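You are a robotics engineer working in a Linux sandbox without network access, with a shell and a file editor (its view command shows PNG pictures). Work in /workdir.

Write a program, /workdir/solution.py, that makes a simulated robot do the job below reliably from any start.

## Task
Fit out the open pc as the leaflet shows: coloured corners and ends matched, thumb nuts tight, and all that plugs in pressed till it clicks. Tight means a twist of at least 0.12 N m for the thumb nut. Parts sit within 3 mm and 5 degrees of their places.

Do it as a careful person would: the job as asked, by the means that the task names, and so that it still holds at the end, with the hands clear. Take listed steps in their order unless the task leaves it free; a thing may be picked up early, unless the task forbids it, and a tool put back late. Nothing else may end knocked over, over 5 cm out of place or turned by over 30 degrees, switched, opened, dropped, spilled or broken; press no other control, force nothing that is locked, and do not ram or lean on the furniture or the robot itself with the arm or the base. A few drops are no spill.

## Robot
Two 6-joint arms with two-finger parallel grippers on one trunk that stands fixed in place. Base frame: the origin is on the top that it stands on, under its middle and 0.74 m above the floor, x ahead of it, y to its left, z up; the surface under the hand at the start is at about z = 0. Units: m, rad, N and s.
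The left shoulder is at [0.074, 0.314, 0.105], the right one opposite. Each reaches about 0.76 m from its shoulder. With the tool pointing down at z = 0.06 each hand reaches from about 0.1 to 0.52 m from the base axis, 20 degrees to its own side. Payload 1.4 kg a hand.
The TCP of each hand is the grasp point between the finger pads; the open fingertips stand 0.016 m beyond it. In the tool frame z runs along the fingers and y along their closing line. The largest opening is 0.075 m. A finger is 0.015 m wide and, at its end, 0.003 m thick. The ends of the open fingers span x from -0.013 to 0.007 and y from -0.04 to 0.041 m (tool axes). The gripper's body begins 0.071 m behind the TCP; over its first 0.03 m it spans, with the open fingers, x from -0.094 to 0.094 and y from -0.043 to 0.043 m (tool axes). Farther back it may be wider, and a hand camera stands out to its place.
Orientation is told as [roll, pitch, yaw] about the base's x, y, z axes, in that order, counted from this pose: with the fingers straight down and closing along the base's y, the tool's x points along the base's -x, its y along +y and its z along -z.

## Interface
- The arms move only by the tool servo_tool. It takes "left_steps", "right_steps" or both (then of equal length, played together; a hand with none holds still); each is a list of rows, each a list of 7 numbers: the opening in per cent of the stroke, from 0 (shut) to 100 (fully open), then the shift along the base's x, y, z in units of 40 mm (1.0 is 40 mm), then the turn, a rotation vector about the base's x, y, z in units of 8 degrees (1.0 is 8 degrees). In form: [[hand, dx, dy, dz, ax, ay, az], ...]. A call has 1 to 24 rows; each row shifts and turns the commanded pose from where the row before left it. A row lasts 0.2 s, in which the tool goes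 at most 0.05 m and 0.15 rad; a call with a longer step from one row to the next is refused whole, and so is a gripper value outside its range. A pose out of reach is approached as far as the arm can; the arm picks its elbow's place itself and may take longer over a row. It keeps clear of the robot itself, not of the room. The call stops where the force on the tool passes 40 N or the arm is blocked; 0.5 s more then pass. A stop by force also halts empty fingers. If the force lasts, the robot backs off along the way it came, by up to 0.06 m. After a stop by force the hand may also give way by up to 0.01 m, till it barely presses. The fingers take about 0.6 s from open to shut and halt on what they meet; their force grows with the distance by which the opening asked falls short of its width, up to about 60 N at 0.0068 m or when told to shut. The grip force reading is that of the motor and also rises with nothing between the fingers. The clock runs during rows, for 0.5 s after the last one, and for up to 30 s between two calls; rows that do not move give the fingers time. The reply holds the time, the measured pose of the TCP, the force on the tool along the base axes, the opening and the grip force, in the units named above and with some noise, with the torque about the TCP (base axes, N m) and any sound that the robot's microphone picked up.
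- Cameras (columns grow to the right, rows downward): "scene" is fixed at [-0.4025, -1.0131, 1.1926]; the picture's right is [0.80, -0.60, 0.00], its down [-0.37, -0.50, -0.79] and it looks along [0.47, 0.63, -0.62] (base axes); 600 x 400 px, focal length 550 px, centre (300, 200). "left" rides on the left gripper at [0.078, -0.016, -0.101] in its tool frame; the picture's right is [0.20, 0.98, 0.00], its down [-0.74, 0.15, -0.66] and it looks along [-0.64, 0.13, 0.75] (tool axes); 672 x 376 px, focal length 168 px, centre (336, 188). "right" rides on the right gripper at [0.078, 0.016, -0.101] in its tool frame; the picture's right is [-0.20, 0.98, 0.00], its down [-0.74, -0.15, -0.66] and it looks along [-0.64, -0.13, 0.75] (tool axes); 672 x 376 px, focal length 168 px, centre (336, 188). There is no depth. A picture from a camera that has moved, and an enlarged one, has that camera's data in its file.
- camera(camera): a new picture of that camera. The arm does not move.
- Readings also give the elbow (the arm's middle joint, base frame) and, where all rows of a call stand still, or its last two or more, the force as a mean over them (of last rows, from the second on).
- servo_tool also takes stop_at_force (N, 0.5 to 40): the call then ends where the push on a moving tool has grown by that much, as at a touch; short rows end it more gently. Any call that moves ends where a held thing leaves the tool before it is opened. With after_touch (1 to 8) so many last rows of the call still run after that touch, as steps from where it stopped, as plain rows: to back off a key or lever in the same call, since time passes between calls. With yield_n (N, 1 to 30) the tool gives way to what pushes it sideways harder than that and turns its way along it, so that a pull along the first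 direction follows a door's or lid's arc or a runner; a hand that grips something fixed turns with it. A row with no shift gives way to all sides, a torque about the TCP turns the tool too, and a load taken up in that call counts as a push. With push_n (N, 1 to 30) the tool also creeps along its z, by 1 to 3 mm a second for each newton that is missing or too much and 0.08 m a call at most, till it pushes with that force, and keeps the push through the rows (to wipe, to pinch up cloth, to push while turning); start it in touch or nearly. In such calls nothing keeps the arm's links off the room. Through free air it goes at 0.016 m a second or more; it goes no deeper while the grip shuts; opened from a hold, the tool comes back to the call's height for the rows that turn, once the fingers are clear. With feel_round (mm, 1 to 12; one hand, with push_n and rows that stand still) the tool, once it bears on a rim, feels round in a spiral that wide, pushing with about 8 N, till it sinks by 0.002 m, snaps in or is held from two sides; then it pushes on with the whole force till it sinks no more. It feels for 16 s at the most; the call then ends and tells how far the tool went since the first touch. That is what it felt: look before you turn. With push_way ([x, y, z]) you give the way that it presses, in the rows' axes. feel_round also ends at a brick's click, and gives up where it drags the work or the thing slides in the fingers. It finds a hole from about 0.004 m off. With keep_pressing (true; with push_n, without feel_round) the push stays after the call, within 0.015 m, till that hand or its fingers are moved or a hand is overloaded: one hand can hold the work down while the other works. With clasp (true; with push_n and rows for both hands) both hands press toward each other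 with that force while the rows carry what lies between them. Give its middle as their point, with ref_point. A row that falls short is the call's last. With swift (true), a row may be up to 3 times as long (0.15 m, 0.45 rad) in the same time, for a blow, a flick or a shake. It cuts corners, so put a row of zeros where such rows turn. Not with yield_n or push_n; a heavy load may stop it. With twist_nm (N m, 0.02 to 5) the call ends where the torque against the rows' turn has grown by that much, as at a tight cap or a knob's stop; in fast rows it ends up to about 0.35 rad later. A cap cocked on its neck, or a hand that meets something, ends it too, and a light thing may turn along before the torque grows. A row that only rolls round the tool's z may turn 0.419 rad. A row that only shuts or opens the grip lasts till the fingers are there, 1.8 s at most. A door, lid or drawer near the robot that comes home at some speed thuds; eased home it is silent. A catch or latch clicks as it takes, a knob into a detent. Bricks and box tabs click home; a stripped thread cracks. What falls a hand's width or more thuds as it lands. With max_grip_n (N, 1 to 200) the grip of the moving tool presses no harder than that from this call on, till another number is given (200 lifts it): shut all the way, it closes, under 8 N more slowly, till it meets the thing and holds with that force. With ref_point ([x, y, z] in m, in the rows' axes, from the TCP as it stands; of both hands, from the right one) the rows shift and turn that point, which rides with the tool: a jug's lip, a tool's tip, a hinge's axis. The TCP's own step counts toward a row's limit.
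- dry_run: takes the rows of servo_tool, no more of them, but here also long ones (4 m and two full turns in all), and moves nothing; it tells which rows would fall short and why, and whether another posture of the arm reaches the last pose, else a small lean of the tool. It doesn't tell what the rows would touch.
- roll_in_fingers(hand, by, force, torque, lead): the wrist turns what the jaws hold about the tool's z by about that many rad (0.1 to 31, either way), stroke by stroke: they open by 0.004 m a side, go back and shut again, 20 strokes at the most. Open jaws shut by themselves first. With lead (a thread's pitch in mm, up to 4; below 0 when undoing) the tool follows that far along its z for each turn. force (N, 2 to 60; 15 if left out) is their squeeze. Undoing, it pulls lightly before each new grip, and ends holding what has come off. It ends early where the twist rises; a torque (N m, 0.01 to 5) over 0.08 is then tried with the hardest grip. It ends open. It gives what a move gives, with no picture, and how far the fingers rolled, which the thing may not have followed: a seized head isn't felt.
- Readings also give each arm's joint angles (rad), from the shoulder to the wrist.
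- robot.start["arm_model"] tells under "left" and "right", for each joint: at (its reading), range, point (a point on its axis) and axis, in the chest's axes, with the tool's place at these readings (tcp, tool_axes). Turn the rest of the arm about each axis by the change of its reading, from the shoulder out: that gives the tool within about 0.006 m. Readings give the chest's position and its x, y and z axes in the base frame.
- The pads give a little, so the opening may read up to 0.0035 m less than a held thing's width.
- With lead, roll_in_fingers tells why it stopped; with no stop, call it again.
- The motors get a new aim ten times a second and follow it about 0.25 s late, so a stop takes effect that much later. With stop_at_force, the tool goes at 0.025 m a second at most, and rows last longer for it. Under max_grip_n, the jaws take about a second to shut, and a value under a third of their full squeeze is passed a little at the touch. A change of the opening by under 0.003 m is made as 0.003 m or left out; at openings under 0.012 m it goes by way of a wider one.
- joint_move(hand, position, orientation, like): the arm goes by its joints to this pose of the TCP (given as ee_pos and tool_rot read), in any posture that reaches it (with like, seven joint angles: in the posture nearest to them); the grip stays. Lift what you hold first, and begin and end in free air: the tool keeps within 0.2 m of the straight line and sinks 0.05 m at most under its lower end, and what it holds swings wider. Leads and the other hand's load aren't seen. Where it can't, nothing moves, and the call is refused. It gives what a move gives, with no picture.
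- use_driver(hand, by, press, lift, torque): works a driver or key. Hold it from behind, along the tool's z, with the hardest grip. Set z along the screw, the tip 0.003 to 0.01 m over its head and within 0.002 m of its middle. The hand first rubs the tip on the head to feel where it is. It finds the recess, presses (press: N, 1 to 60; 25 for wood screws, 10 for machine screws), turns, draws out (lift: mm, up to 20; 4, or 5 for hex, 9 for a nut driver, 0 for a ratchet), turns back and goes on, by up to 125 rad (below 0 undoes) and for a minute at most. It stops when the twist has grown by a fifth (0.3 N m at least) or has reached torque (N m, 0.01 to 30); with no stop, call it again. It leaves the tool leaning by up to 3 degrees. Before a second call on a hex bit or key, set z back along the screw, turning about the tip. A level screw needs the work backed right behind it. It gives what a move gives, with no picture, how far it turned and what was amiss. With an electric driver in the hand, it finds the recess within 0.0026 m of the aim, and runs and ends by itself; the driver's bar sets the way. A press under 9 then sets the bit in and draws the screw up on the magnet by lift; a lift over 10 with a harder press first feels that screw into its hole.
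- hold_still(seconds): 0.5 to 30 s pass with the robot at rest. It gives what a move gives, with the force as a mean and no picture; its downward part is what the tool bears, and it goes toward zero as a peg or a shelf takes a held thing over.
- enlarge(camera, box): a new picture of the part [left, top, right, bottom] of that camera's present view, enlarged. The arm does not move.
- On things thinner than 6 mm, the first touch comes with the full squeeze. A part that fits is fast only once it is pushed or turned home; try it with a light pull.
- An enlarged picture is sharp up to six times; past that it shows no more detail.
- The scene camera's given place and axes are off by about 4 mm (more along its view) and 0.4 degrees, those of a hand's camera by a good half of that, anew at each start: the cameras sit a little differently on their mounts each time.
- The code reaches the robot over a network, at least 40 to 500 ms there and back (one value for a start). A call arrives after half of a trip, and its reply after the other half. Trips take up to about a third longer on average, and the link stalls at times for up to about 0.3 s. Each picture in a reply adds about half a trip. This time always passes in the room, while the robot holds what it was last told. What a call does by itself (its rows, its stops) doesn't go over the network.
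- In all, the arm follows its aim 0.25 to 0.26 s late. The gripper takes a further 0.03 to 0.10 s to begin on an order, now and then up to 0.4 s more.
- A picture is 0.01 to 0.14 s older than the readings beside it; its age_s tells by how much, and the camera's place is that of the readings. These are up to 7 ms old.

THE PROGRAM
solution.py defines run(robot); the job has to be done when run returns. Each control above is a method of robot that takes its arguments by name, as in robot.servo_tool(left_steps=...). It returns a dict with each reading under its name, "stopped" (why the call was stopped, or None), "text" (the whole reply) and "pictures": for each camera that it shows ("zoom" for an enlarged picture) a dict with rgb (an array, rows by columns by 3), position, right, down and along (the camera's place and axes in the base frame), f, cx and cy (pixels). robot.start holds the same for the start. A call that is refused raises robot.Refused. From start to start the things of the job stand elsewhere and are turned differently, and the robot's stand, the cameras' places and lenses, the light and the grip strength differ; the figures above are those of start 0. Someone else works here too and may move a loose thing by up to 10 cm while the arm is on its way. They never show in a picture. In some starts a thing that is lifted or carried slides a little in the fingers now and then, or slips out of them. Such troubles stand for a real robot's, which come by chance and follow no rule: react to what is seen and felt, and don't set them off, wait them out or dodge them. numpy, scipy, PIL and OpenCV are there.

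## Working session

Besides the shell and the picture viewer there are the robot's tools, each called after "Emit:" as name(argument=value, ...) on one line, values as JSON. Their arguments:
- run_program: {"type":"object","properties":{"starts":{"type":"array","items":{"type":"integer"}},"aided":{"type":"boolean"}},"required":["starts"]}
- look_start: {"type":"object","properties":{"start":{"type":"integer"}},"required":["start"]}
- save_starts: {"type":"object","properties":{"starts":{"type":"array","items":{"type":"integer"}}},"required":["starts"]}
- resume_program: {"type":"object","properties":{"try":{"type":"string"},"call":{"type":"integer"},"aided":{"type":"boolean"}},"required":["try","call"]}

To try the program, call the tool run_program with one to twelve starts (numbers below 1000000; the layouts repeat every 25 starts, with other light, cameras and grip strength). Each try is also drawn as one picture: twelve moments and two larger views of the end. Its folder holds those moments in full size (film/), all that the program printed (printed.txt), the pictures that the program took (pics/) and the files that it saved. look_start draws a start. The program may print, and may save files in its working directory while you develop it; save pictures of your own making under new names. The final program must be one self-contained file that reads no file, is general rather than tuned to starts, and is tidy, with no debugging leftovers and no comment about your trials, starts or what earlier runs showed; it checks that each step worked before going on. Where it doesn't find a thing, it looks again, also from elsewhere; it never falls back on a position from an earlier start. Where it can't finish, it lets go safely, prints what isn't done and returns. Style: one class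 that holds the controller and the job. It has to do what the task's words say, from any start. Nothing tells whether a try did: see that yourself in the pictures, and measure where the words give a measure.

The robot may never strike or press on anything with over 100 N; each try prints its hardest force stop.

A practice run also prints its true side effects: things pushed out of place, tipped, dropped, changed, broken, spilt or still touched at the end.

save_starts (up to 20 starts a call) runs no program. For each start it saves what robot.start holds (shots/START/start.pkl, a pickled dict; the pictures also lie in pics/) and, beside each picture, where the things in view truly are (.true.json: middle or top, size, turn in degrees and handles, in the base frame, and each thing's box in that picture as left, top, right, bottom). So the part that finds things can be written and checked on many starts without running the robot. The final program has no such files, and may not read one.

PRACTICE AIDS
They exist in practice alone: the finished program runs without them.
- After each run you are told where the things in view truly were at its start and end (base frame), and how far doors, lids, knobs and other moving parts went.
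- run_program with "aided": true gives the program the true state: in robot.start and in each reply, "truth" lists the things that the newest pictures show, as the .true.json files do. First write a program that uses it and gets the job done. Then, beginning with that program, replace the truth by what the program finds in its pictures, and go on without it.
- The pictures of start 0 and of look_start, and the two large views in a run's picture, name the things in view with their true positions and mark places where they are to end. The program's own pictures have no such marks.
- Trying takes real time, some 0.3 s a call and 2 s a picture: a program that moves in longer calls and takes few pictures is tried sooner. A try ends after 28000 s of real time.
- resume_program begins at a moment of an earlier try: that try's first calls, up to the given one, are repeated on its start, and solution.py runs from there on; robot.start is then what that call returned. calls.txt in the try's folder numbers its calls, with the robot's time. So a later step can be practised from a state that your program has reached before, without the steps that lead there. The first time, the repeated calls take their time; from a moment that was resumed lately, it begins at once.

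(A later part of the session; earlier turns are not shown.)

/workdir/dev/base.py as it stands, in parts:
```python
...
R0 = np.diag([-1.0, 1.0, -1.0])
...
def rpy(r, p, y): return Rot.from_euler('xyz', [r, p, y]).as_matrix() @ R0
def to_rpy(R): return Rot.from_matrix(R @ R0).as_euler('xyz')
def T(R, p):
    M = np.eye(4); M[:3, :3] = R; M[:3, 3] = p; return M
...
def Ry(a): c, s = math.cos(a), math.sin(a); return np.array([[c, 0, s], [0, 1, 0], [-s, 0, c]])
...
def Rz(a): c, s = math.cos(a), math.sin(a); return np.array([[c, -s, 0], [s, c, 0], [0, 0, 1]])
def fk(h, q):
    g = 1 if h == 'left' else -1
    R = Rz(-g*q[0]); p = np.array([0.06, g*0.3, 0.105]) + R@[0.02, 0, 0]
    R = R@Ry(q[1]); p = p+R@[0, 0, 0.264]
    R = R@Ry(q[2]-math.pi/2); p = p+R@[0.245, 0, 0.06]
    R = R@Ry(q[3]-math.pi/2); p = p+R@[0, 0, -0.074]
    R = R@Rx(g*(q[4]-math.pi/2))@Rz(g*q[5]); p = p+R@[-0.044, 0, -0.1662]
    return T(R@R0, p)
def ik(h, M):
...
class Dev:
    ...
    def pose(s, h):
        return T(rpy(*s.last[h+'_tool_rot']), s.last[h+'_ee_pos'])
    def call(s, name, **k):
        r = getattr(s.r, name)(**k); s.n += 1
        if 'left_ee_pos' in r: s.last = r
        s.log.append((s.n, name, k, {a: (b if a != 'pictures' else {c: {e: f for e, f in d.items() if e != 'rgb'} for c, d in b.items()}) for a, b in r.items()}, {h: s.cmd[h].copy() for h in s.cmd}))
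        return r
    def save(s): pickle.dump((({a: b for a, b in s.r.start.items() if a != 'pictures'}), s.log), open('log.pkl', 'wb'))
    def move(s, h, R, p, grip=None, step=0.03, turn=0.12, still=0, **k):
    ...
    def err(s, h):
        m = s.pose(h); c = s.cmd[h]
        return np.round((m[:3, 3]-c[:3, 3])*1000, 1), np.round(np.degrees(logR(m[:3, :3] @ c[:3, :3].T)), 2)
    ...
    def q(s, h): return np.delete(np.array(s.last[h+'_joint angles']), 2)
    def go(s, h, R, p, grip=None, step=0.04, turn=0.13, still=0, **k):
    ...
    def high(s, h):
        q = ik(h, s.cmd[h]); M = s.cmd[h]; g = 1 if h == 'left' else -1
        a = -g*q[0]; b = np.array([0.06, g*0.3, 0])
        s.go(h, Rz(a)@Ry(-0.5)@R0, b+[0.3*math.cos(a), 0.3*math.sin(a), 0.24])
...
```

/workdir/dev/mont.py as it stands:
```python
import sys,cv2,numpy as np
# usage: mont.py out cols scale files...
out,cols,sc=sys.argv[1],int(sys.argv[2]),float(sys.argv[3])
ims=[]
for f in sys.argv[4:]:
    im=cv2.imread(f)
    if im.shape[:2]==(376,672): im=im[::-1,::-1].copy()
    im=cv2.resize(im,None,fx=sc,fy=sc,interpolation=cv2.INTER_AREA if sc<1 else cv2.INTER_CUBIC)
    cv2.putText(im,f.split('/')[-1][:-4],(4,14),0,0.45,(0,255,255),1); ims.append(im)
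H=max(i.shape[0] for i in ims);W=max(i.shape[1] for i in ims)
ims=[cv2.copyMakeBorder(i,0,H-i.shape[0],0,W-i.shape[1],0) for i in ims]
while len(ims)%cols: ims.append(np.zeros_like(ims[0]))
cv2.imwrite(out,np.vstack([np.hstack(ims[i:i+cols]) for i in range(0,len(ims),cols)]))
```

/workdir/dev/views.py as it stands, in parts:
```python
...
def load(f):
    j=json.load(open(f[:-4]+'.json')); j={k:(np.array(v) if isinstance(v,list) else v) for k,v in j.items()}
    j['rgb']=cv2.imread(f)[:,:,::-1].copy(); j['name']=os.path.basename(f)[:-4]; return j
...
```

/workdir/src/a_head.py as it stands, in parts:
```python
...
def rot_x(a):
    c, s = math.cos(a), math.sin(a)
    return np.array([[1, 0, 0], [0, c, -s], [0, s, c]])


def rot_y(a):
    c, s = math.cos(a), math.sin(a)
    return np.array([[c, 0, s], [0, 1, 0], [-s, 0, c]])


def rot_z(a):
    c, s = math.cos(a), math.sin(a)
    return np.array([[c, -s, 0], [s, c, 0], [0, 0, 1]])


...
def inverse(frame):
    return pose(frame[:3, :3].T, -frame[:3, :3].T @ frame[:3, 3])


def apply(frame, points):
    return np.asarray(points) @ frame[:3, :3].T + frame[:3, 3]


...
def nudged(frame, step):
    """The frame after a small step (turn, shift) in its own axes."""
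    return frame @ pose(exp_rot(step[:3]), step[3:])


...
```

```bash
cd /workdir/dev; cat > kin2.py <<'E'
exec(open('/workdir/dev/lib.py').read())
import base as B
from scipy.optimize import least_squares
def chain(h,q):
    g=1 if h=='left' else -1; ax=[];pt=[]
    R=rot_z(-g*q[0]); p=np.array([0.06,g*0.3,0.105]); ax.append(np.array([0,0,-g])); pt.append(p); p=p+R@[0.02,0,0]
    ax.append(R[:,1]);pt.append(p); R=R@rot_y(q[1]); p=p+R@[0,0,0.264]
    ax.append(R[:,1]);pt.append(p); R=R@rot_y(q[2]-math.pi/2); p=p+R@[0.245,0,0.06]
    ax.append(R[:,1]);pt.append(p); R=R@rot_y(q[3]-math.pi/2); p=p+R@[0,0,-0.074]
    ax.append(g*R[:,0]);pt.append(p); R=R@rot_x(g*(q[4]-math.pi/2)); ax.append(g*R[:,2]);pt.append(p); R=R@rot_z(g*q[5])
    return np.array(ax),np.array(pt),pose(R@DOWNWARD,p+R@[-0.044,0,-0.1662])
def grav(h,q):
    ax,pt,M=chain(h,q); com=[(pt[1]+pt[2])/2,(pt[2]+pt[3])/2,(pt[3]+pt[4])/2,apply(M,[-0.035,0,-0.11])]; m=[1.2,1.0,0.45,1.1]; first=[1,2,3,5]
    return np.array([sum(mm*ax[j]@np.cross(c-pt[j],[0,0,-9.81]) for c,mm,f in zip(com,m,first) if f>=j) for j in range(6)])
if __name__=='__main__':
 for s,y in ((8,-0.037),(6,0.0),(13,0.05)):
  obs=pickle.load(open(f'/tmp/kin{s}.pkl','rb')); obs=[o for i,o in enumerate(obs) if (i<32 or i>=60) and o.found>0.3]
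  for o in obs: o.mount=inverse(o.read)@o.C; o.true=inverse(o.fit)@o.C; o.g=grav(o.h,o.q); o.dir=np.sign(o.q-o.qprev)
  for mode in ('none','off','off+sag','off+sag+sgn','off+sag+sgn+dir','off+sag+sgn+dir+scale'):
    def res(x,full=False):
        P=pose(rot_z(x[2]),(0.368+x[0],y+x[1],0)); out=[]
        for o in obs:
            a=x[3+36*(o.h=='right'):][:36]; q=o.q.copy()
            if 'off' in mode: q=q+a[:6]
            if 'sag' in mode: q=q+a[12:18]*o.g
            if 'sgn' in mode: q=q+a[18:24]*np.tanh(o.g/0.05)
            if 'dir' in mode: q=q+a[24:30]*o.dir
            if 'scale' in mode: q=q+a[30:36]*(o.q-[0,.5,1.3,1,1.57,0])
            M=B.fk(o.h,q); Cm=nudged(o.mount,a[6:12]) if mode!='none' else o.mount
            out.append(gap(M,P@o.true@inverse(Cm)))
        out=np.array(out)
        if full: return out
        pr=np.tile(np.r_[[.05]*6,[.004]*3,[.0025]*3,[.03]*6,[.02]*6,[.02]*6,[.03]*6],2)
        return np.r_[(out/np.r_[[.003]*3,[.0007]*3]).ravel(),x[3:]/pr]
    x=least_squares(res,np.zeros(75),max_nfev=6).x; r=res(x,True)
    print(s,mode,'rms',np.sqrt((r**2).mean(0))*[57,57,57,1e3,1e3,1e3],'pc',x[:3]*[1e3,1e3,57])
    if mode in('off+sag+sgn+dir+scale',):
        for k in (0,1): a=x[3+36*k:][:36].reshape(6,6)*57.3; a[1,3:]*=1000/57.3; print(a)
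E
time python3 kin2.py
```

```text
8 none rms [1.56 1.93 3.12 6.47 3.86 2.16] pc [ 1.61 12.29 -0.71]
8 off rms [0.24 0.19 0.21 0.92 0.92 0.8 ] pc [-3.05  7.72 -0.55]
8 off+sag rms [0.25 0.18 0.21 0.89 0.89 0.77] pc [-3.31  8.38 -0.5 ]
8 off+sag+sgn rms [0.24 0.18 0.21 0.87 0.9  0.77] pc [-3.31  8.39 -0.5 ]
8 off+sag+sgn+dir rms [0.23 0.18 0.19 0.82 0.75 0.77] pc [-2.88  8.41 -0.52]
8 off+sag+sgn+dir+scale rms [0.23 0.18 0.17 0.76 0.74 0.74] pc [-3.41  7.81 -0.59]
[[ 0.74 -0.88  0.74  0.54  3.07  3.66]
 [-0.29 -0.15 -0.15 -0.7   1.56  2.81]
 [-0.    0.13 -0.12  0.33 -0.72 -0.03]
 [-0.   -0.14  0.12  0.08  0.08  0.34]
 [-0.1  -0.03 -0.05  0.01 -0.05  0.01]
 [ 0.38 -0.1   0.57  0.42 -0.11  0.18]]
[[-1.21 -0.14 -0.24  0.74 -0.96  2.42]
 [ 0.02  0.02  0.04 -0.7   0.77 -4.92]
 [-0.    0.01  0.21  0.46 -0.42 -0.01]
 [-0.   -0.02 -0.04  0.42  0.11 -0.01]
 [-0.12 -0.02 -0.01  0.   -0.05 -0.06]
 [ 0.42  0.17 -0.04  0.41 -0.   -0.08]]
6 none rms [2.58 1.84 1.49 3.86 3.69 5.45] pc [-1.14 15.24 -2.97]
6 off rms [0.23 0.19 0.21 0.82 0.85 0.79] pc [-4.98 23.87  0.93]
6 off+sag rms [0.22 0.19 0.2  0.79 0.85 0.79] pc [-4.39 23.94  0.95]
6 off+sag+sgn rms [0.22 0.18 0.19 0.78 0.86 0.79] pc [-4.41 23.88  0.94]
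6 off+sag+sgn+dir rms [0.21 0.18 0.17 0.75 0.62 0.74] pc [-3.87 23.63  0.93]
6 off+sag+sgn+dir+scale rms [0.19 0.17 0.14 0.69 0.65 0.74] pc [-3.56 22.84  0.84]
[[-0.42  1.25 -1.35  1.85  1.74  4.19]
 [-0.35  0.2   0.15 -0.71 -2.24  3.55]
 [-0.   -0.1   0.26  0.47 -1.24 -0.01]
 [-0.    0.2  -0.22  0.28 -0.01  0.05]
 [-0.12 -0.06 -0.04 -0.04  0.   -0.06]
 [-0.05  1.01  0.49  0.78 -0.79  0.09]]
[[ 1.45  1.39 -1.88 -0.47  2.47 -3.05]
 [-0.01  0.15  0.05  1.57 -0.59  1.27]
 [-0.   -0.17  0.45  0.19 -1.67  0.02]
 [-0.    0.22 -0.3  -0.14  0.12  0.12]
 [-0.1  -0.02  0.   -0.02 -0.04 -0.04]
 [ 0.26  1.37  0.05  0.45 -0.57 -0.11]]
13 none rms [1.92 1.99 2.03 4.86 2.96 6.5 ] pc [-1.44 24.2  -1.44]
13 off rms [0.29 0.17 0.21 1.04 0.82 1.19] pc [ 0.29 13.43 -1.66]
13 off+sag rms [0.29 0.16 0.2  1.05 0.78 1.17] pc [ 0.35 14.24 -1.56]
13 off+sag+sgn rms [0.27 0.16 0.2  1.01 0.81 1.17] pc [ 0.25 14.2  -1.57]
13 off+sag+sgn+dir rms [0.27 0.16 0.17 0.9  0.61 1.07] pc [ 1.01 13.81 -1.61]
13 off+sag+sgn+dir+scale rms [0.25 0.17 0.16 0.82 0.62 1.01] pc [ 1.64 14.31 -1.55]
[[ 1.53 -0.37  0.58 -1.6   1.16  0.54]
 [ 0.01 -0.13 -0.17  1.2   2.54  1.18]
 [ 0.    0.11 -0.19  0.92 -0.51 -0.01]
 [ 0.   -0.06  0.09 -0.01  0.1  -0.13]
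 [-0.14 -0.08 -0.01 -0.06 -0.06 -0.03]
 [ 0.03  0.05  0.59  1.08  0.33 -0.04]]
[[-0.24  2.48 -2.23  1.66  2.3  -3.01]
 [-0.05 -0.13 -0.17  1.81 -2.56  2.6 ]
 [-0.   -0.23  0.43  0.59 -0.49 -0.01]
 [ 0.    0.4  -0.36  0.22  0.25  0.01]
 [-0.1  -0.04 -0.02 -0.04  0.02  0.04]
 [-0.29  1.4   0.04  0.75 -0.01 -0.2 ]]
real	0m38.622s
user	0m46.260s
sys	0m0.103s
```

```bash
cd /workdir/dev; cat > kin3.py <<'E'
exec(open('/workdir/dev/kin2.py').read().split("if __name__")[0])
for s in (8,13):
    start,log=pickle.load(open(f'/workdir/runs/010_start{s}/log.pkl','rb'))
    rows=[]
    for n,name,k,r,cmd in log:
        if name=='servo_tool':
            h='left' if 'left_steps' in k else 'right'
            q=np.delete(np.array(r[h+'_joint angles']),2); M=B.T(B.rpy(*r[h+'_tool_rot']),r[h+'_ee_pos']); qc=B.ik(h,cmd[h])
            rows.append((n,h,q,qc,M,cmd[h],np.array(r[h+'_wrist_force'])))
    if s==8: print(r)
    prev=None
    for n,h,q,qc,M,c,f in rows:
        if prev is not None and ((s==8 and (n<24 or 69<=n<=125)) or (s==13 and 69<n<84)):
            print(n,'dq',(qc-prev)*1e3,'lag',(q-qc)*1e3,'err',(M[:3,3]-c[:3,3])*1e3,'f',f.round(1))
        prev=qc
E
python3 kin3.py | sed 's/  */ /g' | cut -c1-1500
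```

```text
{'stopped': None, 'text': "time_s: 226.6\nleft_ee_pos: [0.3006, 0.3502, 0.2379]\nleft_tool_rot: [0.005, -0.499, 0.002]\nleft_wrist_force: [0.0, -1.1, -0.2]\nleft_ft_torque: [0.01, -0.04, 0.03]\nleft_gripper_width: 0.0749\nleft_finger_force: 0.1\nleft_joint angles: [-0.243, -0.288, 0.0, 1.639, 1.302, 1.461, -0.213]\nleft_elbow: [0.007, 0.287, 0.358]\nright_ee_pos: [0.301, -0.3515, 0.2414]\nright_tool_rot: [-0.002, -0.499, 0.0]\nright_wrist_force: [1.6, 0.9, 2.5]\nright_ft_torque: [-0.04, 0.05, -0.08]\nright_gripper_width: 0.0749\nright_finger_force: 0.1\nright_joint angles: [-0.25, -0.279, 0.0, 1.616, 1.319, 1.454, -0.222]\nright_elbow: [0.0091, -0.287, 0.3589]\nright joints allow a turn about the tool's z of: [2.443, -1.92]\nchest position: [0.0001, 0.0001, 0.1049]\nchest axes: [[1.0, 0.0, 0.0], [0.0, 1.0, 0.0], [0.0, 0.0, 1.0]]", 'time_s': 226.6, 'left_ee_pos': [0.3006, 0.3502, 0.2379], 'left_tool_rot': [0.005, -0.499, 0.002], 'left_wrist_force': [0.0, -1.1, -0.2], 'left_ft_torque': [0.01, -0.04, 0.03], 'left_gripper_width': 0.0749, 'left_finger_force': 0.1, 'left_joint angles': [-0.243, -0.288, 0.0, 1.639, 1.302, 1.461, -0.213], 'left_elbow': [0.007, 0.287, 0.358], 'right_ee_pos': [0.301, -0.3515, 0.2414], 'right_tool_rot': [-0.002, -0.499, 0.0], 'right_wrist_force': [1.6, 0.9, 2.5], 'right_ft_torque': [-0.04, 0.05, -0.08], 'right_gripper_width': 0.0749, 'right_finger_force': 0.1, 'right_joint angles': [-0.25, -0.279, 0.0, 1.616, 1.319, 1.454, -0.222], 'right_elbow': [0.009
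2 dq [ 1.77 -0. 0. 0. 0. 0. ] lag [ 3.81 -10.38 9.26 1.53 3.2 2. ] err [-2.89 0.44 -0.5 ] f [ 2.3 -1. 3.2]
3 dq [680.73 -6.06 5.35 0.74 -5.31 -9.72] lag [ -6.92 2.68 -15.08 9.78 -3.49 -2.28] err [0.8 0.9 2.9] f [-0.1 1.3 -1.2]
5 dq [ 39.92 407.99 -122.13 -121.04 11.61 415.26] lag [ 1.15 -5.31 11.04 -2.18 -1.1 -0.54] err [-1.56 1.08 -0.97] f [ 0. 1.2 -0.3]
7 dq [ 19.46 10.26 -166.04 22.33 38.22 75.22] lag [ -4.31 -10.57 21.09 -13.52 -6.32 -9.75] err [ 0.02 2.11 -1.92] f [-0.8 2. -2.4]
9 dq [ -47.03 90.06 217.3 -281.3 102.57 93.96] lag [ -5.28 4.37 -18.22 5.78 -8.89 -10.72] err [ 2.58 -1.15 3.68] f [-4.9 3.6 -2.7]
11 dq [240.7 15.45 -30.87 78.66 -10.71 204.83] lag [ -7.98 -3.08 9.65 -13.88 -4.18 -11.55] err [ 3.14 1.79 -1.02] f [ 0.2 -0.9 0.2]
13 dq [ 74.79 -170.32 212.3 154.88 271.8 51.8 ] lag [-5.77 3.24 3.36 -9.76 -4.98 -7.35] err [ 1.66 -0.14 -1.84] f [ 1.6 -0.1 0. ]
15 dq [ 91.55 71.75 -292.85 255.74 359.22 182.98] lag [ -0.32 -7.52 17.21 -10.5 -3.2 -2.33] err [-0.74 0.93 -2.02] f [-0.8 2.3 -1.5]
17 dq [ -54.57 217. -25.89 -391.87 -64.8 311.59] lag [ 5.26 -11.51 4.1 9.37 4.61 -4.92] err [-3.62 1.46 2.8 ] f [-1.2 1.8 -0.8]
19 dq [-172.94 264.36 -572.47 406.41 -493.03 -322.74] lag [ 4.19 -11.87 11.58 -7.05 8.63 5.82] err [-0.53 -0.11 2.46] f [-2.4 2. -0.8]
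21 dq [-260.78 -167.53 226.77 -102.42 -235.76 -340.92] lag [ 6.97 7.66 14.81 -13.63 8.39 7.74] err [-0.26 -1.68 -6.97] f [ 1.8 -1.3 1.1]
23 dq [ 104.55 -212.76 229.91 -30.29 91.97 615.42] lag [-5.57 7.42 6.9 -9.34 -9.58 -8.68] err [ 1.34 -0.31 -4.16] f [ 1.7 -1.5 0.7]
69 dq [ 152.83 -432.92 676.94 -273.69 937.91 2322.34] lag [-3.51 7.88 -3.41 1.6 -8.03 -9.18] err [ 0.2 0.09 -1.7 ] f [ 1.6 -0.9 0.5]
70 dq [-1.57 3.17 -4.51 1.18 -0.18 -1.57] lag [-1.93 4.71 1.1 0.42 -7.85 -7.61] err [-0.6 -0.21 -1.8 ] f [ 1.4 -1.3 0.1]
71 dq [-1.57 3.18 -4.53 1.2 -0.18 -1.56] lag [-2.37 1.52 -0.36 1.23 -9.68 -6.04] err [-0.7 -0.31 -0.9 ] f [-0.7 1. 0. ]
72 dq [-1.56 3.19 -4.56 1.21 -0.18 -1.56] lag [-0.81 0.33 4.19 -1.99 -7.5 -4.49] err [-1.3 -0.11 -1. ] f [-3.5 2.9 -1.4]
73 dq [-1.55 3.2 -4.58 1.23 -0.18 -1.55] lag [ 2.74 -0.87 1.78 -1.21 -2.33 -2.94] err [-1.4 -0.91 -0.3 ] f [-4.2 4.5 -1.8]
74 dq [-1.55 3.21 -4.61 1.24 -0.17 -1.54] lag [ 1.29 0.92 -1.62 -2.45 -4.15 -1.39] err [ 0.2 -1.11 -0.3 ] f [-1.4 1.1 -0.5]
75 dq [ 1.55 -3.21 4.61 -1.24 0.17 1.54] lag [ 0.74 4.13 -6.22 1.79 -4.33 -2.94] err [ 0.4 -1.41 0.5 ] f [-2.2 1.4 0.1]
76 dq [ 1.55 -3.2 4.58 -1.23 0.18 1.55] lag [ -0.81 7.33 -10.81 2.01 -4.5 -4.49] err [ 1.3 -1.61 0.5 ] f [ 0.8 -0.7 -0.2]
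77 dq [ 1.56 -3.19 4.56 -1.21 0.18 1.56] lag [ -2.37 8.52 -10.36 3.23 -4.68 -6.04] err [ 1.5 -0.91 -0.6 ] f [ 3.3 -1.8 -0.3]
78 dq [ 1.57 -3.18 4.53 -1.2 0.18 1.56] lag [ -3.93 13.71 -11.9 4.42 -4.85 -7.61] err [ 1.6 -0.51 -1.9 ] f [ 1.2 -1.1 0.4]
79 dq [ 1.57 -3.17 4.51 -1.18 0.18 1.57] lag [ -3.51 13.88 -12.41 5.6 -5.03 -9.18] err [ 1.9 -0.61 -1.6 ] f [ 1.3 -1.8 0.9]
80 dq [ 1.58 -3.16 4.49 -1.17 0.18 1.58] lag [ -3.08 13.04 -13.89 6.77 -5.21 -8.75] err [ 2.1 -0.31 -1.2 ] f [ 4.7 -3.6 1.2]
81 dq [ 1.58 -3.15 4.46 -1.15 0.18 1.58] lag [ -6.67 11.19 -9.36 5.92 -5.39 -10.33] err [ 1.5 0.99 -1.6 ] f [ 3.3 -2.9 0.5]
82 dq [-1.58 3.15 -4.46 1.15 -0.18 -1.58] lag [ -7.08 10.04 -4.89 4.77 -5.21 -10.75] err [ 1.2 1.79 -1.9 ] f [-3.3 2.8 -2. ]
83 dq [-1.58 3.16 -4.49 1.17 -0.18 -1.58] lag [-3.51 6.88 -2.41 1.6 -5.03 -7.18] err [-0.1 0.49 -1.6 ] f [-1.1 1.8 0.2]
84 dq [-2.06 -2.52 3.59 -1.27 -0.23 -2.05] lag [-1.45 7.4 -6. 2.87 -4.8 -5.12] err [ 0.1 -0.31 -1.5 ] f [-0.4 -0.2 -0.3]
86 dq [-2.06 -2.51 3.57 -1.26 -0.23 -2.06] lag [ 0.61 9.91 -7.56 4.13 -4.57 -3.06] err [ 0. -0.71 -1.7 ] f [ 1.4 -0.3 0.6]
88 dq [-2.07 -2.5 3.55 -1.25 -0.23 -2.07] lag [ 0.68 12.41 -9.11 5.38 -4.33 -3. ] err [ 0.3 -1.31 -2.1 ] f [ 1.9 -1.6 0.8]
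90 dq [-2.08 -2.49 3.53 -1.24 -0.23 -2.07] lag [-0.24 12.9 -9.64 4.62 -4.1 -1.93] err [ 0.7 -1.21 -1.7 ] f [-1.3 -0.3 0.4]
92 dq [-2.08 -2.48 3.51 -1.23 -0.24 -2.08] lag [ 1.84 12.38 -9.14 4.85 -3.86 0.15] err [ 0.2 -1.41 -1.9 ] f [ 3.4 -2.6 1.2]
94 dq [ 2.08 2.48 -3.51 1.23 0.24 2.08] lag [-0.24 9.9 -5.64 3.62 -4.1 -1.93] err [-0.1 -0.71 -2.1 ] f [ 1.1 -1. -0.1]
96 dq [ 2.08 2.49 -3.53 1.24 0.23 2.07] lag [-2.32 8.41 -2.11 2.38 -4.33 -4. ] err [ 0.2 0.39 -2.3 ] f [-4.1 2.9 -1.5]
98 dq [ 2.07 2.5 -3.55 1.25 0.23 2.07] lag [-1.39 5.91 1.44 1.13 -4.57 -5.06] err [-0.5 0.49 -2.1 ] f [-1.6 1. -1.5]
100 dq [ 2.06 2.51 -3.57 1.26 0.23 2.06] lag [-3.45 2.4 5. -0.13 -4.8 -7.12] err [-0.7 1.09 -2.1 ] f [-0.3 0.5 -1. ]
102 dq [ 2.06 2.52 -3.59 1.27 0.23 2.05] lag [-3.51 0.88 1.59 -0.4 -5.03 -7.18] err [-0.1 0.99 -1.1 ] f [-2.2 2.6 -0.6]
104 dq [ 2.05 2.53 -3.61 1.28 0.23 2.05] lag [-2.56 -1.65 3.2 -1.68 -5.26 -7.22] err [-0.4 0.89 -0.6 ] f [ 0.6 0.2 -1. ]
106 dq [ 2.04 2.54 -3.63 1.29 0.23 2.04] lag [-2.6 -4.19 6.83 -2.97 -5.49 -7.26] err [-1.3 0.99 -0.5 ] f [-3.1 3.1 -2.3]
108 dq [-2.04 -2.54 3.63 -1.29 -0.23 -2.04] lag [-0.56 -1.65 0.2 -1.68 -5.26 -5.22] err [-0.3 -0.21 0.1 ] f [-1.9 -0.3 -0.1]
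110 dq [-2.05 -2.53 3.61 -1.28 -0.23 -2.05] lag [-0.51 0.88 -3.41 -0.4 -5.03 -3.18] err [ 0.1 -0.81 0.2 ] f [-0.5 -0.3 -0.2]
112 dq [ 0. -0.19 -3.7 3.89 0. 0. ] lag [-0.51 1.07 0.29 -2.29 -5.03 -3.18] err [ 0.2 -0.81 -0.7 ] f [-1.3 0.9 -0.7]
113 dq [ 0. -0.17 -3.72 3.89 0. 0. ] lag [-0.51 1.24 2.01 -2.18 -5.03 -3.18] err [-0.1 -0.51 -0.7 ] f [-1.6 1.5 -1.5]
114 dq [ 0. -0.16 -3.74 3.9 0. 0. ] lag [ 1.49 1.4 1.76 -3.08 -5.03 -3.18] err [-0.8 -1.11 -1.1 ] f [-5.2 4.2 -2.6]
115 dq [ 0. -0.14 -3.76 3.91 0. 0. ] lag [-0.51 1.54 2.52 -2.99 -5.03 -3.18] err [-0.3 -0.91 -1.2 ] f [-0.6 0.2 -0.8]
116 dq [ 0. -0.13 -3.79 3.91 0. 0. ] lag [ 1.49 0.67 4.31 -3.9 -5.03 -3.18] err [-0.9 -0.91 -1.2 ] f [ 0.7 0. -2.1]
117 dq [ 0. 0.13 3.79 -3.91 0. 0. ] lag [-0.51 1.54 -2.48 0.01 -5.03 -3.18] err [ 0.2 -0.81 0. ] f [-2.1 -0.5 -1.2]
118 dq [ 0. 0.14 3.76 -3.91 0. 0. ] lag [-0.51 1.4 -6.24 0.92 -5.03 -3.18] err [ 0.7 -1.01 0.9 ] f [-0.1 0.6 1.3]
119 dq [ 0. 0.16 3.74 -3.9 0. 0. ] lag [-1.51 1.24 -2.99 0.82 -5.03 -3.18] err [ 0.3 -0.31 0. ] f [-3.5 3.7 -1.8]
120 dq [ 0. 0.17 3.72 -3.89 0. 0. ] lag [ 1.49 1.07 -8.71 4.71 -5.03 -3.18] err [-0.1 -1.11 1.2 ] f [-1.2 0.5 -1. ]
121 dq [ 0. 0.19 3.7 -3.89 0. 0. ] lag [ -0.51 0.88 -10.41 6.6 -5.03 -3.18] err [ 0.3 -1.11 2.1 ] f [0.1 0.1 0.3]
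122 dq [ 0. 0.2 3.68 -3.88 0. 0. ] lag [-0.51 0.67 -6.09 3.49 -5.03 -3.18] err [-0.3 -0.81 0.8 ] f [ 1.5 -2.3 1. ]
123 dq [ 0. 0.22 3.66 -3.88 0. 0. ] lag [-0.51 0.45 -5.74 6.36 -5.03 -3.18] err [-0.2 -0.51 1. ] f [1. 0. 0.]
124 dq [ 0. -0.22 -3.66 3.88 0. 0. ] lag [-0.51 2.67 -4.09 2.49 -5.03 -3.18] err [-0.1 -0.51 0. ] f [-1.8 1.1 0.2]
125 dq [ 0. -0.2 -3.68 3.88 0. 0. ] lag [-0.51 2.88 -2.41 -0.4 -5.03 -3.18] err [ 0. -0.91 -0.2 ] f [-2. 1.7 -0.7]
70 dq [-1.1 3.49 -4.17 0.59 -0.13 -1.09] lag [ 3.24 0.44 3.78 -0.24 -4.25 -3.32] err [-1.6 -1.36 -1. ] f [-5.5 1.6 -1.9]
71 dq [-1.09 3.49 -4.19 0.6 -0.13 -1.09] lag [ 2.33 -1.05 5.97 -0.84 -4.11 -4.23] err [-1.7 -0.66 -0.8 ] f [-1.8 -0.1 -0.3]
72 dq [-1.09 3.5 -4.2 0.61 -0.13 -1.08] lag [ 3.42 -1.55 3.17 -1.45 -3.98 -3.15] err [-1.5 -1.06 -0.6 ] f [-1.5 -0.2 -0.8]
73 dq [-1.08 3.5 -4.22 0.63 -0.13 -1.08] lag [ 2.5 -3.05 5.39 -2.08 -3.85 -2.07] err [-1.6 -0.76 -0.5 ] f [-1.7 0.2 0.3]
74 dq [-1.07 3.5 -4.24 0.64 -0.13 -1.07] lag [ 2.57 -4.55 6.63 -0.72 -1.72 -1. ] err [-1.8 -0.76 -0.3 ] f [-2.4 0.6 -0.4]
75 dq [ 1.07 -3.5 4.24 -0.64 0.13 1.07] lag [ 2.5 -1.05 2.39 -2.08 -1.85 -2.07] err [-0.9 -0.76 -0.3 ] f [-1. -0.4 0.1]
76 dq [ 1.08 -3.5 4.22 -0.63 0.13 1.08] lag [ 1.42 2.45 -0.83 -1.45 -1.98 -1.15] err [ 0. -0.96 -0.2 ] f [ 0.9 -0.1 0.4]
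77 dq [ 1.09 -3.5 4.2 -0.61 0.13 1.08] lag [ 0.33 5.95 -5.03 -0.84 -2.11 -4.23] err [ 1. -0.96 -0.3 ] f [0.5 0.4 0.1]
78 dq [ 1.09 -3.49 4.19 -0.6 0.13 1.09] lag [-0.76 9.44 -7.22 -0.24 -2.25 -5.32] err [ 1.4 -0.56 -0.9 ] f [1.6 0. 1.3]
79 dq [ 1.1 -3.49 4.17 -0.59 0.13 1.09] lag [-1.86 7.93 -4.39 0.35 -2.38 -4.41] err [ 0.8 -0.36 -1.2 ] f [ 3. -1.4 -0.8]
80 dq [ 1.1 -3.49 4.16 -0.57 0.13 1.1 ] lag [-0.96 5.41 -4.55 0.92 -2.51 -5.51] err [ 0.4 -0.36 -0.9 ] f [ 1.4 -0.1 0.5]
81 dq [ 1.11 -3.48 4.14 -0.56 0.13 1.11] lag [-2.07 8.9 -8.69 1.48 -2.64 -6.62] err [ 1.4 -0.36 -0.9 ] f [ 2.1 -0.4 0.1]
82 dq [-1.11 3.48 -4.14 0.56 -0.13 -1.11] lag [-0.96 5.41 -4.55 0.92 -2.51 -5.51] err [ 0.4 -0.36 -0.9 ] f [1.1 0.3 0.4]
83 dq [-1.1 3.49 -4.16 0.57 -0.13 -1.1 ] lag [-1.86 3.93 -0.39 0.35 -4.38 -4.41] err [-0.4 0.14 -1. ] f [-1.9 0.2 -0.7]
```

```bash
cd /workdir/dev; cat > kin4.py <<'E'
exec(open('/workdir/dev/kin2.py').read().split("if __name__")[0])
s=8
start,log=pickle.load(open(f'/workdir/runs/010_start{s}/log.pkl','rb'))
R=[(r,cmd,k) for n,name,k,r,cmd in log if name=='servo_tool']
for r,cmd,k in R[1:40:4]: print(r['time_s'],r['right_ee_pos'],r['right_tool_rot'],r['right_joint angles'],r['right_wrist_force'])
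print(B.ik('right',cmd['right']).round(4).tolist())
obs=pickle.load(open(f'/tmp/kin{s}.pkl','rb'))[32:60]
m=inverse(obs[0].read)@obs[0].C; T0=obs[0].C@inverse(inverse(obs[0].fit)@obs[0].C)
for o in obs[:14]:
    true=T0@inverse(o.fit)@o.C@inverse(m); c=o.C@inverse(m)
    print((true[:3,3]-obs[0].read[:3,3])*1e3,(o.read[:3,3]-obs[0].read[:3,3])*1e3,(c[:3,3]-obs[0].read[:3,3])*1e3,(B.fk('left',o.q)[:3,3]-obs[0].read[:3,3])*1e3, gap(c,true)[:3]*57)
# stiffness
A=[];Bb=[]
for r,cmd,k in R:
    h='left' if 'left_steps' in k else 'right'
    M=B.T(B.rpy(*r[h+'_tool_rot']),r[h+'_ee_pos']); q=B.ik(h,M); ax,pt,_=chain(h,q); J=np.c_[np.cross(ax,M[:3,3]-pt),ax]
    A.append(q-B.ik(h,cmd[h])); Bb.append(J@np.r_[r[h+'_wrist_force'],r[h+'_ft_torque']])
A=np.array(A);Bb=np.array(Bb)
for j in range(6): print(j,np.polyfit(A[:,j],Bb[:,j],1),np.corrcoef(A[:,j],Bb[:,j])[0,1],Bb[:,j].std())
E
python3 kin4.py | sed 's/  */ /g'
```

```text
3.3 [0.3571, -0.2971, 0.2395] [-0.002, -0.498, 0.01] [0.012, -0.11, 0.0, 1.494, 1.258, 1.574, 0.002] [2.3, -1.0, 3.2]
10.6 [0.3571, -0.2972, 0.2392] [-0.002, -0.498, 0.009] [0.01, -0.108, 0.0, 1.496, 1.258, 1.573, 0.002] [1.0, -0.9, 0.3]
17.6 [0.357, -0.2973, 0.239] [-0.002, -0.498, 0.009] [0.009, -0.108, 0.0, 1.496, 1.258, 1.573, 0.002] [0.2, 0.8, 1.3]
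25.7 [0.357, -0.2973, 0.2389] [-0.002, -0.498, 0.009] [0.009, -0.108, 0.0, 1.496, 1.258, 1.573, 0.002] [0.0, 0.5, 1.0]
34.5 [0.357, -0.2976, 0.2388] [-0.002, -0.496, 0.007] [0.009, -0.108, 0.0, 1.496, 1.258, 1.573, 0.002] [-1.0, 0.2, -0.3]
42.1 [0.357, -0.2976, 0.2388] [-0.002, -0.496, 0.007] [0.009, -0.108, 0.0, 1.496, 1.258, 1.573, 0.002] [-0.3, 0.5, -0.1]
48.9 [0.357, -0.2977, 0.2388] [-0.002, -0.497, 0.007] [0.009, -0.108, 0.0, 1.496, 1.258, 1.573, 0.002] [-0.7, 0.1, 0.5]
56.5 [0.3571, -0.2977, 0.2388] [-0.002, -0.497, 0.007] [0.009, -0.108, 0.0, 1.496, 1.257, 1.573, 0.002] [-0.2, 0.5, 0.3]
66.3 [0.3571, -0.2977, 0.2388] [-0.002, -0.497, 0.007] [0.009, -0.108, 0.0, 1.496, 1.257, 1.573, 0.002] [0.8, 0.5, -0.6]
74.9 [0.3571, -0.2977, 0.2388] [-0.002, -0.497, 0.007] [0.009, -0.108, 0.0, 1.496, 1.257, 1.573, 0.002] [-0.1, 0.2, 0.4]
[0.0082, -0.0996, 1.4847, 1.2565, 1.5708, 0.0]
[-0. -0. 0.] [0. 0. 0.] [-0. -0. 0.] [ 0.31 -0.13 0.45] [ 0. -0. 0.]
[-0.08 0.12 -0.19] [-0.1 0.6 -0.2] [-0.03 0.36 -0.11] [-0.1 0.18 -0.04] [-0.01 -0. 0.04]
[-0.31 0.21 -0.5 ] [ 0.2 1. -0.6] [-0.19 1.23 -0.43] [-0.05 1.16 -0.53] [-0.02 -0.05 0.12]
[-0.43 0.75 -0.02] [ 0.6 2.1 -0.2] [ 0.01 2.17 -0.34] [ 0.45 2.22 -0.58] [-0.01 -0.02 0.14]
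[-0.69 1.59 -0.5 ] [ 0.1 2.9 -0.4] [-0.07 2.79 -0.5 ] [-0.14 2.66 -0.51] [ 0. -0.02 0.15]
[-0.66 1.6 -0.5 ] [-0.2 2.6 -0.6] [-0.27 2.56 -0.5 ] [-0.14 2.66 -0.51] [-0. -0.04 0.14]
[-0.53 1.63 -0.49] [ 0.1 2.7 -0.8] [-0.25 2.42 -0.5 ] [-0.15 2.68 -0.86] [ 0.03 -0.01 0.1 ]
[-0.53 1.48 -0.37] [-0.6 1.8 -0.6] [-0.8 1.53 -0.39] [-0.85 1.77 -0.86] [-0.06 -0.02 -0.04]
[-0.54 1.48 -0.33] [-0.8 1.4 -0.6] [-0.98 1.16 -0.39] [-0.84 1.76 -0.51] [-0.05 -0.06 -0.08]
[0.28 0.64 1.04] [-0.2 0.3 0.4] [-0.58 0.24 0.76] [-0.07 0.16 0.86] [-0.03 -0.04 -0.09]
[-0.1 -0.59 1.46] [-0.5 -0.8 0.9] [-1.21 -1.18 1.38] [-0.37 -1.1 1.35] [-0.01 0.02 -0.1 ]
[-0.64 -1.55 1.6 ] [-1.4 -1.7 1. ] [-1.39 -2.03 1.39] [-0.84 -1.77 1.35] [ 0.02 -0.01 -0.08]
[-0.32 -2.06 2.21] [-0.4 -1.9 1.6] [-0.43 -2.17 2.14] [-0.23 -2.24 2.09] [ 0. -0.05 -0.09]
[-0.19 -2. 2.17] [ 0. -1.5 1.7] [-0.14 -1.79 2.15] [ 0.25 -1.66 2.09] [ 0.05 0.01 -0.01]
0 [ 0.54 -0.02] 0.007547505941361628 0.23812855603508554
1 [-19.02 0.11] -0.33850686938801716 0.3864881631613242
2 [32.61 0.1 ] 0.3322746720758247 0.8995147221838583
3 [-25.85 0.02] -0.2410711841532 0.6538828625946623
4 [2.24 0.01] 0.10892318585548615 0.0997962722858269
5 [ 3.52 -0.01] 0.20104785505191833 0.09000632101788544
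```

```bash
cd /workdir
cat > exp/e7.py <<'E'
def run(robot):
    d = Dev(robot); h='left'
    def rep(tag,r=None):
        M=d.pose(h); lag=(ik(h,M)-ik(h,d.cmd[h]))*1e3
        extra={k:v for k,v in d.last.items() if not k.startswith(('left_','right_','chest','text','time','pictures')) and v is not None}
        print(tag,'t',d.last['time_s'],'p',np.round(M[:3,3]*1e3,1).tolist(),'e',d.err(h)[0].tolist(),'lag',np.round(lag).astype(int).tolist(),'f',d.last[h+'_wrist_force'],d.last[h+'_ft_torque'],extra)
    def jm(h,R,p):
        d.call('joint_move',hand=h,position=list(map(float,p)),orientation=to_rpy(R).tolist()); d.cmd[h]=T(R,p)
    d.high('right'); d.high('left')
    R=Rz(0.9)@R0; p=np.array([0.27,0.58,0.1]); jm(h,R,p); rep('jm')
    print(robot.dry_run(left_steps=[[0,0,0,-0.5,0,0,0]])['text'])
    d.move(h,R,p-[0,0,0.05],grip=0,still=3); rep('down')
    d.move(h,R,p-[0,0,0.11],step=0.005,stop_at_force=4); rep('touch')
    def rel(v,**k): c=d.cmd[h]; return d.move(h,c[:3,:3],c[:3,3]+np.array(v)*1e-3,**k)
    rel([0,0,0],still=2); rep('still')
    rel([0,0,30],still=2); rep('up30'); M=d.pose(h)
    jm(h,R,p-[0,0,0.04]); rep('jm'); rel([0,0,-36],still=2); rep('near')
    for i in range(9): rel([0,0,-3],still=2); rep('push')
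    rel([0,0,50],still=2); rep('up50')
    jm(h,R,p-[0,0,0.04]); rel([0,0,-38],still=2); rep('near')
    rel([0,0,0],still=10,push_n=20); rep('push_n')
    rel([0,0,0],still=3); rep('after')
    rel([0,0,30],still=2); rep('up30')
    jm(h,R,p+[0,0,0.02]); d.high('left')
    Rl=Rz(-math.pi/2)@Ry(-0.8)@R0; Rr=Rz(math.pi/2)@Ry(-0.8)@R0
    d.go('left',Rl,[0.25,0.06,0.2],grip=30); d.go('right',Rr,[0.28,-0.06,0.2],grip=30)
    for y in (0.03,0.01,0.0,-0.01):
        d.move('left',Rl,[0.25,y,0.2]); rep('L'); d.move('right',Rr,[0.28,-y,0.2]); print(d.err('right'),[k for k in d.last if 'reach' in k or 'clear' in k])
    d.call('camera',camera='left'); d.call('enlarge',camera='scene',box=[150,100,450,300])
    for x in (0.275,0.27):
        d.move('right',Rr,[x,0.01,0.2]); rep('R'); print(d.err('right'))
    d.move('right',Rr,[0.28,-0.06,0.2])
    d.save()
E
cat dev/base.py exp/e7.py > solution.py
```

```text
(no output)
```

Emit:
run_program(starts=[8])

```text
start 8: the program ran to its end; ended at 56 s after 42 calls; force stops 0; side effects: none; picture: runs/011_start8/film.png
truly, at the start (base frame, m): large heat sink middle [0.403, -0.254, 0.018], turned -86.0 degrees; white case fan middle [0.259, -0.358, 0.036], turned -90.0 degrees; power supply middle [0.539, -0.342, 0.028], turned 19.0 degrees; thumb nut middle [0.16, -0.392, 0.008], turned 85.0 degrees; thumb nut middle [0.216, -0.017, 0.008], turned -169.0 degrees; thumb nut middle [0.075, -0.11, 0.008], turned 80.0 degrees; thumb nut middle [0.368, -0.415, 0.008], turned 121.0 degrees; red cooler fan middle [0.444, -0.378, 0.008], turned -74.0 degrees; small heat sink middle [0.485, -0.46, 0.01], turned 113.0 degrees; memory module middle [0.262, 0.27, 0.029], turned -92.0 degrees; memory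 module middle [0.306, 0.268, 0.029], turned -92.0 degrees; graphics card middle [0.392, 0.35, 0.04], turned 81.0 degrees; network card middle [0.166, 0.202, 0.006], turned 174.0 degrees; disk drive middle [0.45, 0.262, 0.046], turned -92.0 degrees; disk drive middle [0.496, 0.26, 0.046], turned -92.0 degrees; slotted foam holder middle [0.38, 0.265, 0.014], turned -92.0 degrees
truly, at the end (base frame, m): processor middle [0.262, -0.252, 0.023], turned -90.0 degrees; large heat sink middle [0.403, -0.254, 0.018], turned -86.0 degrees; white case fan middle [0.259, -0.358, 0.036], turned -90.0 degrees; power supply middle [0.539, -0.342, 0.028], turned 19.0 degrees; thumb nut middle [0.16, -0.392, 0.008], turned 85.0 degrees; thumb nut middle [0.216, -0.017, 0.008], turned -169.0 degrees; thumb nut middle [0.075, -0.11, 0.008], turned 80.0 degrees; thumb nut middle [0.368, -0.415, 0.008], turned 121.0 degrees; red cooler fan middle [0.444, -0.378, 0.008], turned -74.0 degrees; small heat sink middle [0.485, -0.46, 0.01], turned 113.0 degrees; memory module middle [0.262, 0.27, 0.029], turned -92.0 degrees; memory module middle [0.306, 0.268, 0.029], turned -92.0 degrees; graphics card middle [0.392, 0.35, 0.04], turned 81.0 degrees; network card middle [0.166, 0.202, 0.006], turned 174.0 degrees; disk drive middle [0.45, 0.262, 0.046], turned -92.0 degrees; disk drive middle [0.496, 0.26, 0.046], turned -92.0 degrees
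2.094, -2.094]}
up50 t 27.0 p [268.9, 578.9, 43.1] e [-1.1, -1.1, -3.9] lag [0, 9, 5, -2, 2, 2] f [-0.3, 1.0, -1.2] [0.03, -0.01, 0.01] {"left joints allow a turn about the tool's z of": [2.094, -2.094]}
near t 29.3 p [269.3, 579.8, 25.5] e [-0.7, -0.2, 3.5] lag [-1, -11, 1, 4, 2, 1] f [-0.7, 0.2, -0.4] [0.03, 0.0, 0.03] {"left joints allow a turn about the tool's z of": [2.094, -2.094]}
push_n t 32.2 p [268.8, 580.2, 16.8] e [-1.2, 0.2, -5.2] lag [-2, -16, 42, -48, 1, -1] f [1.7, 0.8, 17.7] [-0.11, 0.09, -0.01] {"left joints allow a turn about the tool's z of": [2.094, -2.094]}
after t 33.6 p [268.8, 580.1, 16.8] e [-1.2, 0.1, -5.2] lag [-2, -16, 43, -48, 1, -1] f [1.3, 1.3, 16.3] [-0.16, 0.08, 0.01] {"left joints allow a turn about the tool's z of": [2.094, -2.094]}
up30 t 34.9 p [267.7, 577.1, 19.3] e [-2.3, -2.9, -32.7] lag [0, 10, 117, -134, 2, 1] f [-1.8, -2.6, 0.5] [0.0, 0.0, 0.01] {"left joints allow a turn about the tool's z of": [2.094, -2.094]}
L t 46.3 p [246.6, 31.9, 196.7] e [-3.4, 1.9, -3.3] lag [3, -8, 16, 1, 0, -1] f [0.1, 1.6, -1.4] [0.02, 0.02, -0.04] {"left joints allow a turn about the tool's z of": [1.396, -2.793]}
(array([ 0.8, -3.7, -1.7]), array([-0.46,  0.2 , -0.3 ])) []
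L t 48.0 p [247.2, 14.3, 198.3] e [-2.8, 4.3, -1.7] lag [-3, -13, 14, 8, -1, -2] f [-2.3, 4.8, -2.3] [-0.28, -0.05, -0.02] {"left joints allow a turn about the tool's z of": [1.396, -2.793]}
(array([  1.5, -16.2,  -4.8]), array([-2.46,  0.46, -1.82])) []
L t 49.8 p [246.0, 24.6, 190.1] e [-4.0, 24.6, -9.9] lag [-28, -24, 22, 82, 28, 2] f [-0.8, 11.3, -2.9] [-1.16, -0.1, 0.1] {"left joints allow a turn about the tool's z of": [1.396, -2.793]}
(array([  0.5, -27.6,  -6.9]), array([-4.22,  0.98, -2.19])) []
L t 51.5 p [243.9, 27.9, 188.3] e [-6.1, 37.9, -11.7] lag [-41, -40, 27, 130, 42, 0] f [-2.4, 17.8, -2.2] [-1.75, -0.15, 0.19] {"left joints allow a turn about the tool's z of": [1.571, -2.618]}
(array([  0.8, -39.1,  -9.2]), array([-6.21,  1.18, -3.04])) []
R t 53.7 p [241.8, 33.8, 186.3] e [-8.2, 43.8, -13.7] lag [-40, -41, 24, 158, 62, 15] f [-2.7, 18.4, -0.7] [-2.0, -0.25, 0.29] {"right joints allow a turn about the tool's z of": [2.793, -1.396]}
(array([  4.7, -39.8,  -9.7]), array([-6.77,  1.29, -3.7 ]))
R t 54.6 p [240.6, 35.0, 185.7] e [-9.4, 45.0, -14.3] lag [-41, -41, 25, 165, 61, 13] f [-2.8, 19.1, -1.1] [-1.97, -0.34, 0.29] {"right joints allow a turn about the tool's z of": [2.793, -1.396]}
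(array([  7.9, -39.5, -10.5]), array([-6.88,  1.22, -4.67]))
```

```bash
cd /workdir; sed -e 's/"left joints allow a turn about the tool.s z of": \[[^]]*\]//' runs/011_start8/printed.txt | head -24 | cut -c1-330; python3 dev/mont.py /tmp/a.png 2 1.3 runs/011_start8/pics/0[1-9]*.png
```

```text
jm t 4.8 p [268.7, 581.0, 101.9] e [-1.3, 1.0, 1.9] lag [-6, -7, 2, -2, -2, 1] f [-3.7, -3.8, -2.8] [0.09, 0.02, -0.03] {}
every row is in reach
down t 6.7 p [268.0, 578.7, 52.6] e [-2.0, -1.3, 2.6] lag [-3, -15, 12, -1, 0, 1] f [-0.4, 0.0, 0.2] [-0.01, 0.06, 0.03] {}
STOPPED stopped in row 9 (left hand): the force on the tool changed by as much as was asked; the commanded pose now lies on the row's line, as far along as the tool got
touch t 9.2 p [269.0, 579.5, 19.4] e [-1.0, -0.5, 29.4] lag [-1, -46, -52, 94, 2, 1] f [-1.5, -2.8, -0.3] [-0.02, -0.01, 0.05] {'stopped': "stopped in row 9 (left hand): the force on the tool changed by as much as was asked; the commanded pose now lies on the row's line, as far along as the tool got", , 'stopped in row 9 (left h
still t 10.4 p [269.4, 579.3, 19.4] e [-0.6, -0.7, 29.4] lag [1, -45, -54, 96, 2, 2] f [-0.6, -0.1, 0.2] [-0.03, -0.03, 0.0] {}
up30 t 11.7 p [270.3, 579.7, 45.9] e [0.3, -0.3, 25.9] lag [1, -16, -79, 104, 0, 2] f [-0.1, 0.3, -0.7] [-0.01, 0.03, -0.01] {}
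jm t 12.7 p [269.0, 579.4, 57.0] e [-1.0, -0.6, -3.0] lag [-1, 6, 4, -1, 0, 3] f [2.4, 1.4, -1.6] [0.06, -0.06, 0.02] {}
near t 14.1 p [271.3, 581.9, 24.2] e [1.3, 1.9, 0.2] lag [0, 5, -9, 0, 2, 1] f [-0.5, 1.2, 0.0] [-0.01, 0.0, 0.0] {}
push t 15.4 p [270.6, 581.1, 21.4] e [0.6, 1.1, 0.4] lag [0, 0, -3, -1, 2, 1] f [-0.4, -0.1, -0.3] [-0.03, 0.01, -0.02] {}
push t 16.6 p [270.8, 581.3, 19.6] e [0.8, 1.3, 1.6] lag [0, 0, -7, 3, 2, 1] f [-0.1, 0.5, 0.7] [0.0, 0.01, 0.02] {}
push t 17.9 p [270.9, 581.5, 18.9] e [0.9, 1.5, 3.9] lag [0, -3, -13, 10, 2, 1] f [0.4, 1.3, 3.5] [0.0, -0.01, 0.01] {}
push t 19.1 p [270.9, 581.6, 18.7] e [0.9, 1.6, 6.7] lag [0, -6, -20, 20, 2, 1] f [1.1, 1.7, 3.6] [-0.02, 0.0, 0.02] {}
push t 20.4 p [270.8, 581.7, 18.5] e [0.8, 1.7, 9.5] lag [-1, -9, -26, 30, 1, 1] f [1.6, 1.9, 6.5] [0.03, 0.04, -0.01] {}
push t 21.7 p [270.6, 581.7, 18.4] e [0.6, 1.7, 12.4] lag [-1, -20, -23, 31, 2, 1] f [1.2, 1.6, 7.9] [-0.01, -0.04, 0.02] {}
push t 22.9 p [270.6, 581.6, 18.1] e [0.6, 1.6, 15.1] lag [-1, -24, -28, 40, 2, 1] f [1.3, 3.2, 9.0] [-0.03, 0.0, 0.02] {}
push t 24.2 p [270.5, 581.7, 17.9] e [0.5, 1.7, 17.9] lag [-1, -28, -34, 49, 2, 1] f [2.3, 3.4, 9.8] [-0.02, -0.03, 0.02] {}
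push t 25.5 p [270.5, 581.7, 17.7] e [0.5, 1.7, 20.7] lag [-1, -34, -37, 56, 2, 1] f [1.4, 3.4, 12.2] [-0.03, 0.01, -0.01] {}
up50 t 27.0 p [268.9, 578.9, 43.1] e [-1.1, -1.1, -3.9] lag [0, 9, 5, -2, 2, 2] f [-0.3, 1.0, -1.2] [0.03, -0.01, 0.01] {}
near t 29.3 p [269.3, 579.8, 25.5] e [-0.7, -0.2, 3.5] lag [-1, -11, 1, 4, 2, 1] f [-0.7, 0.2, -0.4] [0.03, 0.0, 0.03] {}
push_n t 32.2 p [268.8, 580.2, 16.8] e [-1.2, 0.2, -5.2] lag [-2, -16, 42, -48, 1, -1] f [1.7, 0.8, 17.7] [-0.11, 0.09, -0.01] {}
after t 33.6 p [268.8, 580.1, 16.8] e [-1.2, 0.1, -5.2] lag [-2, -16, 43, -48, 1, -1] f [1.3, 1.3, 16.3] [-0.16, 0.08, 0.01] {}
up30 t 34.9 p [267.7, 577.1, 19.3] e [-2.3, -2.9, -32.7] lag [0, 10, 117, -134, 2, 1] f [-1.8, -2.6, 0.5] [0.0, 0.0, 0.01] {}
L t 46.3 p [246.6, 31.9, 196.7] e [-3.4, 1.9, -3.3] lag [3, -8, 16, 1, 0, -1] f [0.1, 1.6, -1.4] [0.02, 0.02, -0.04] {}
```

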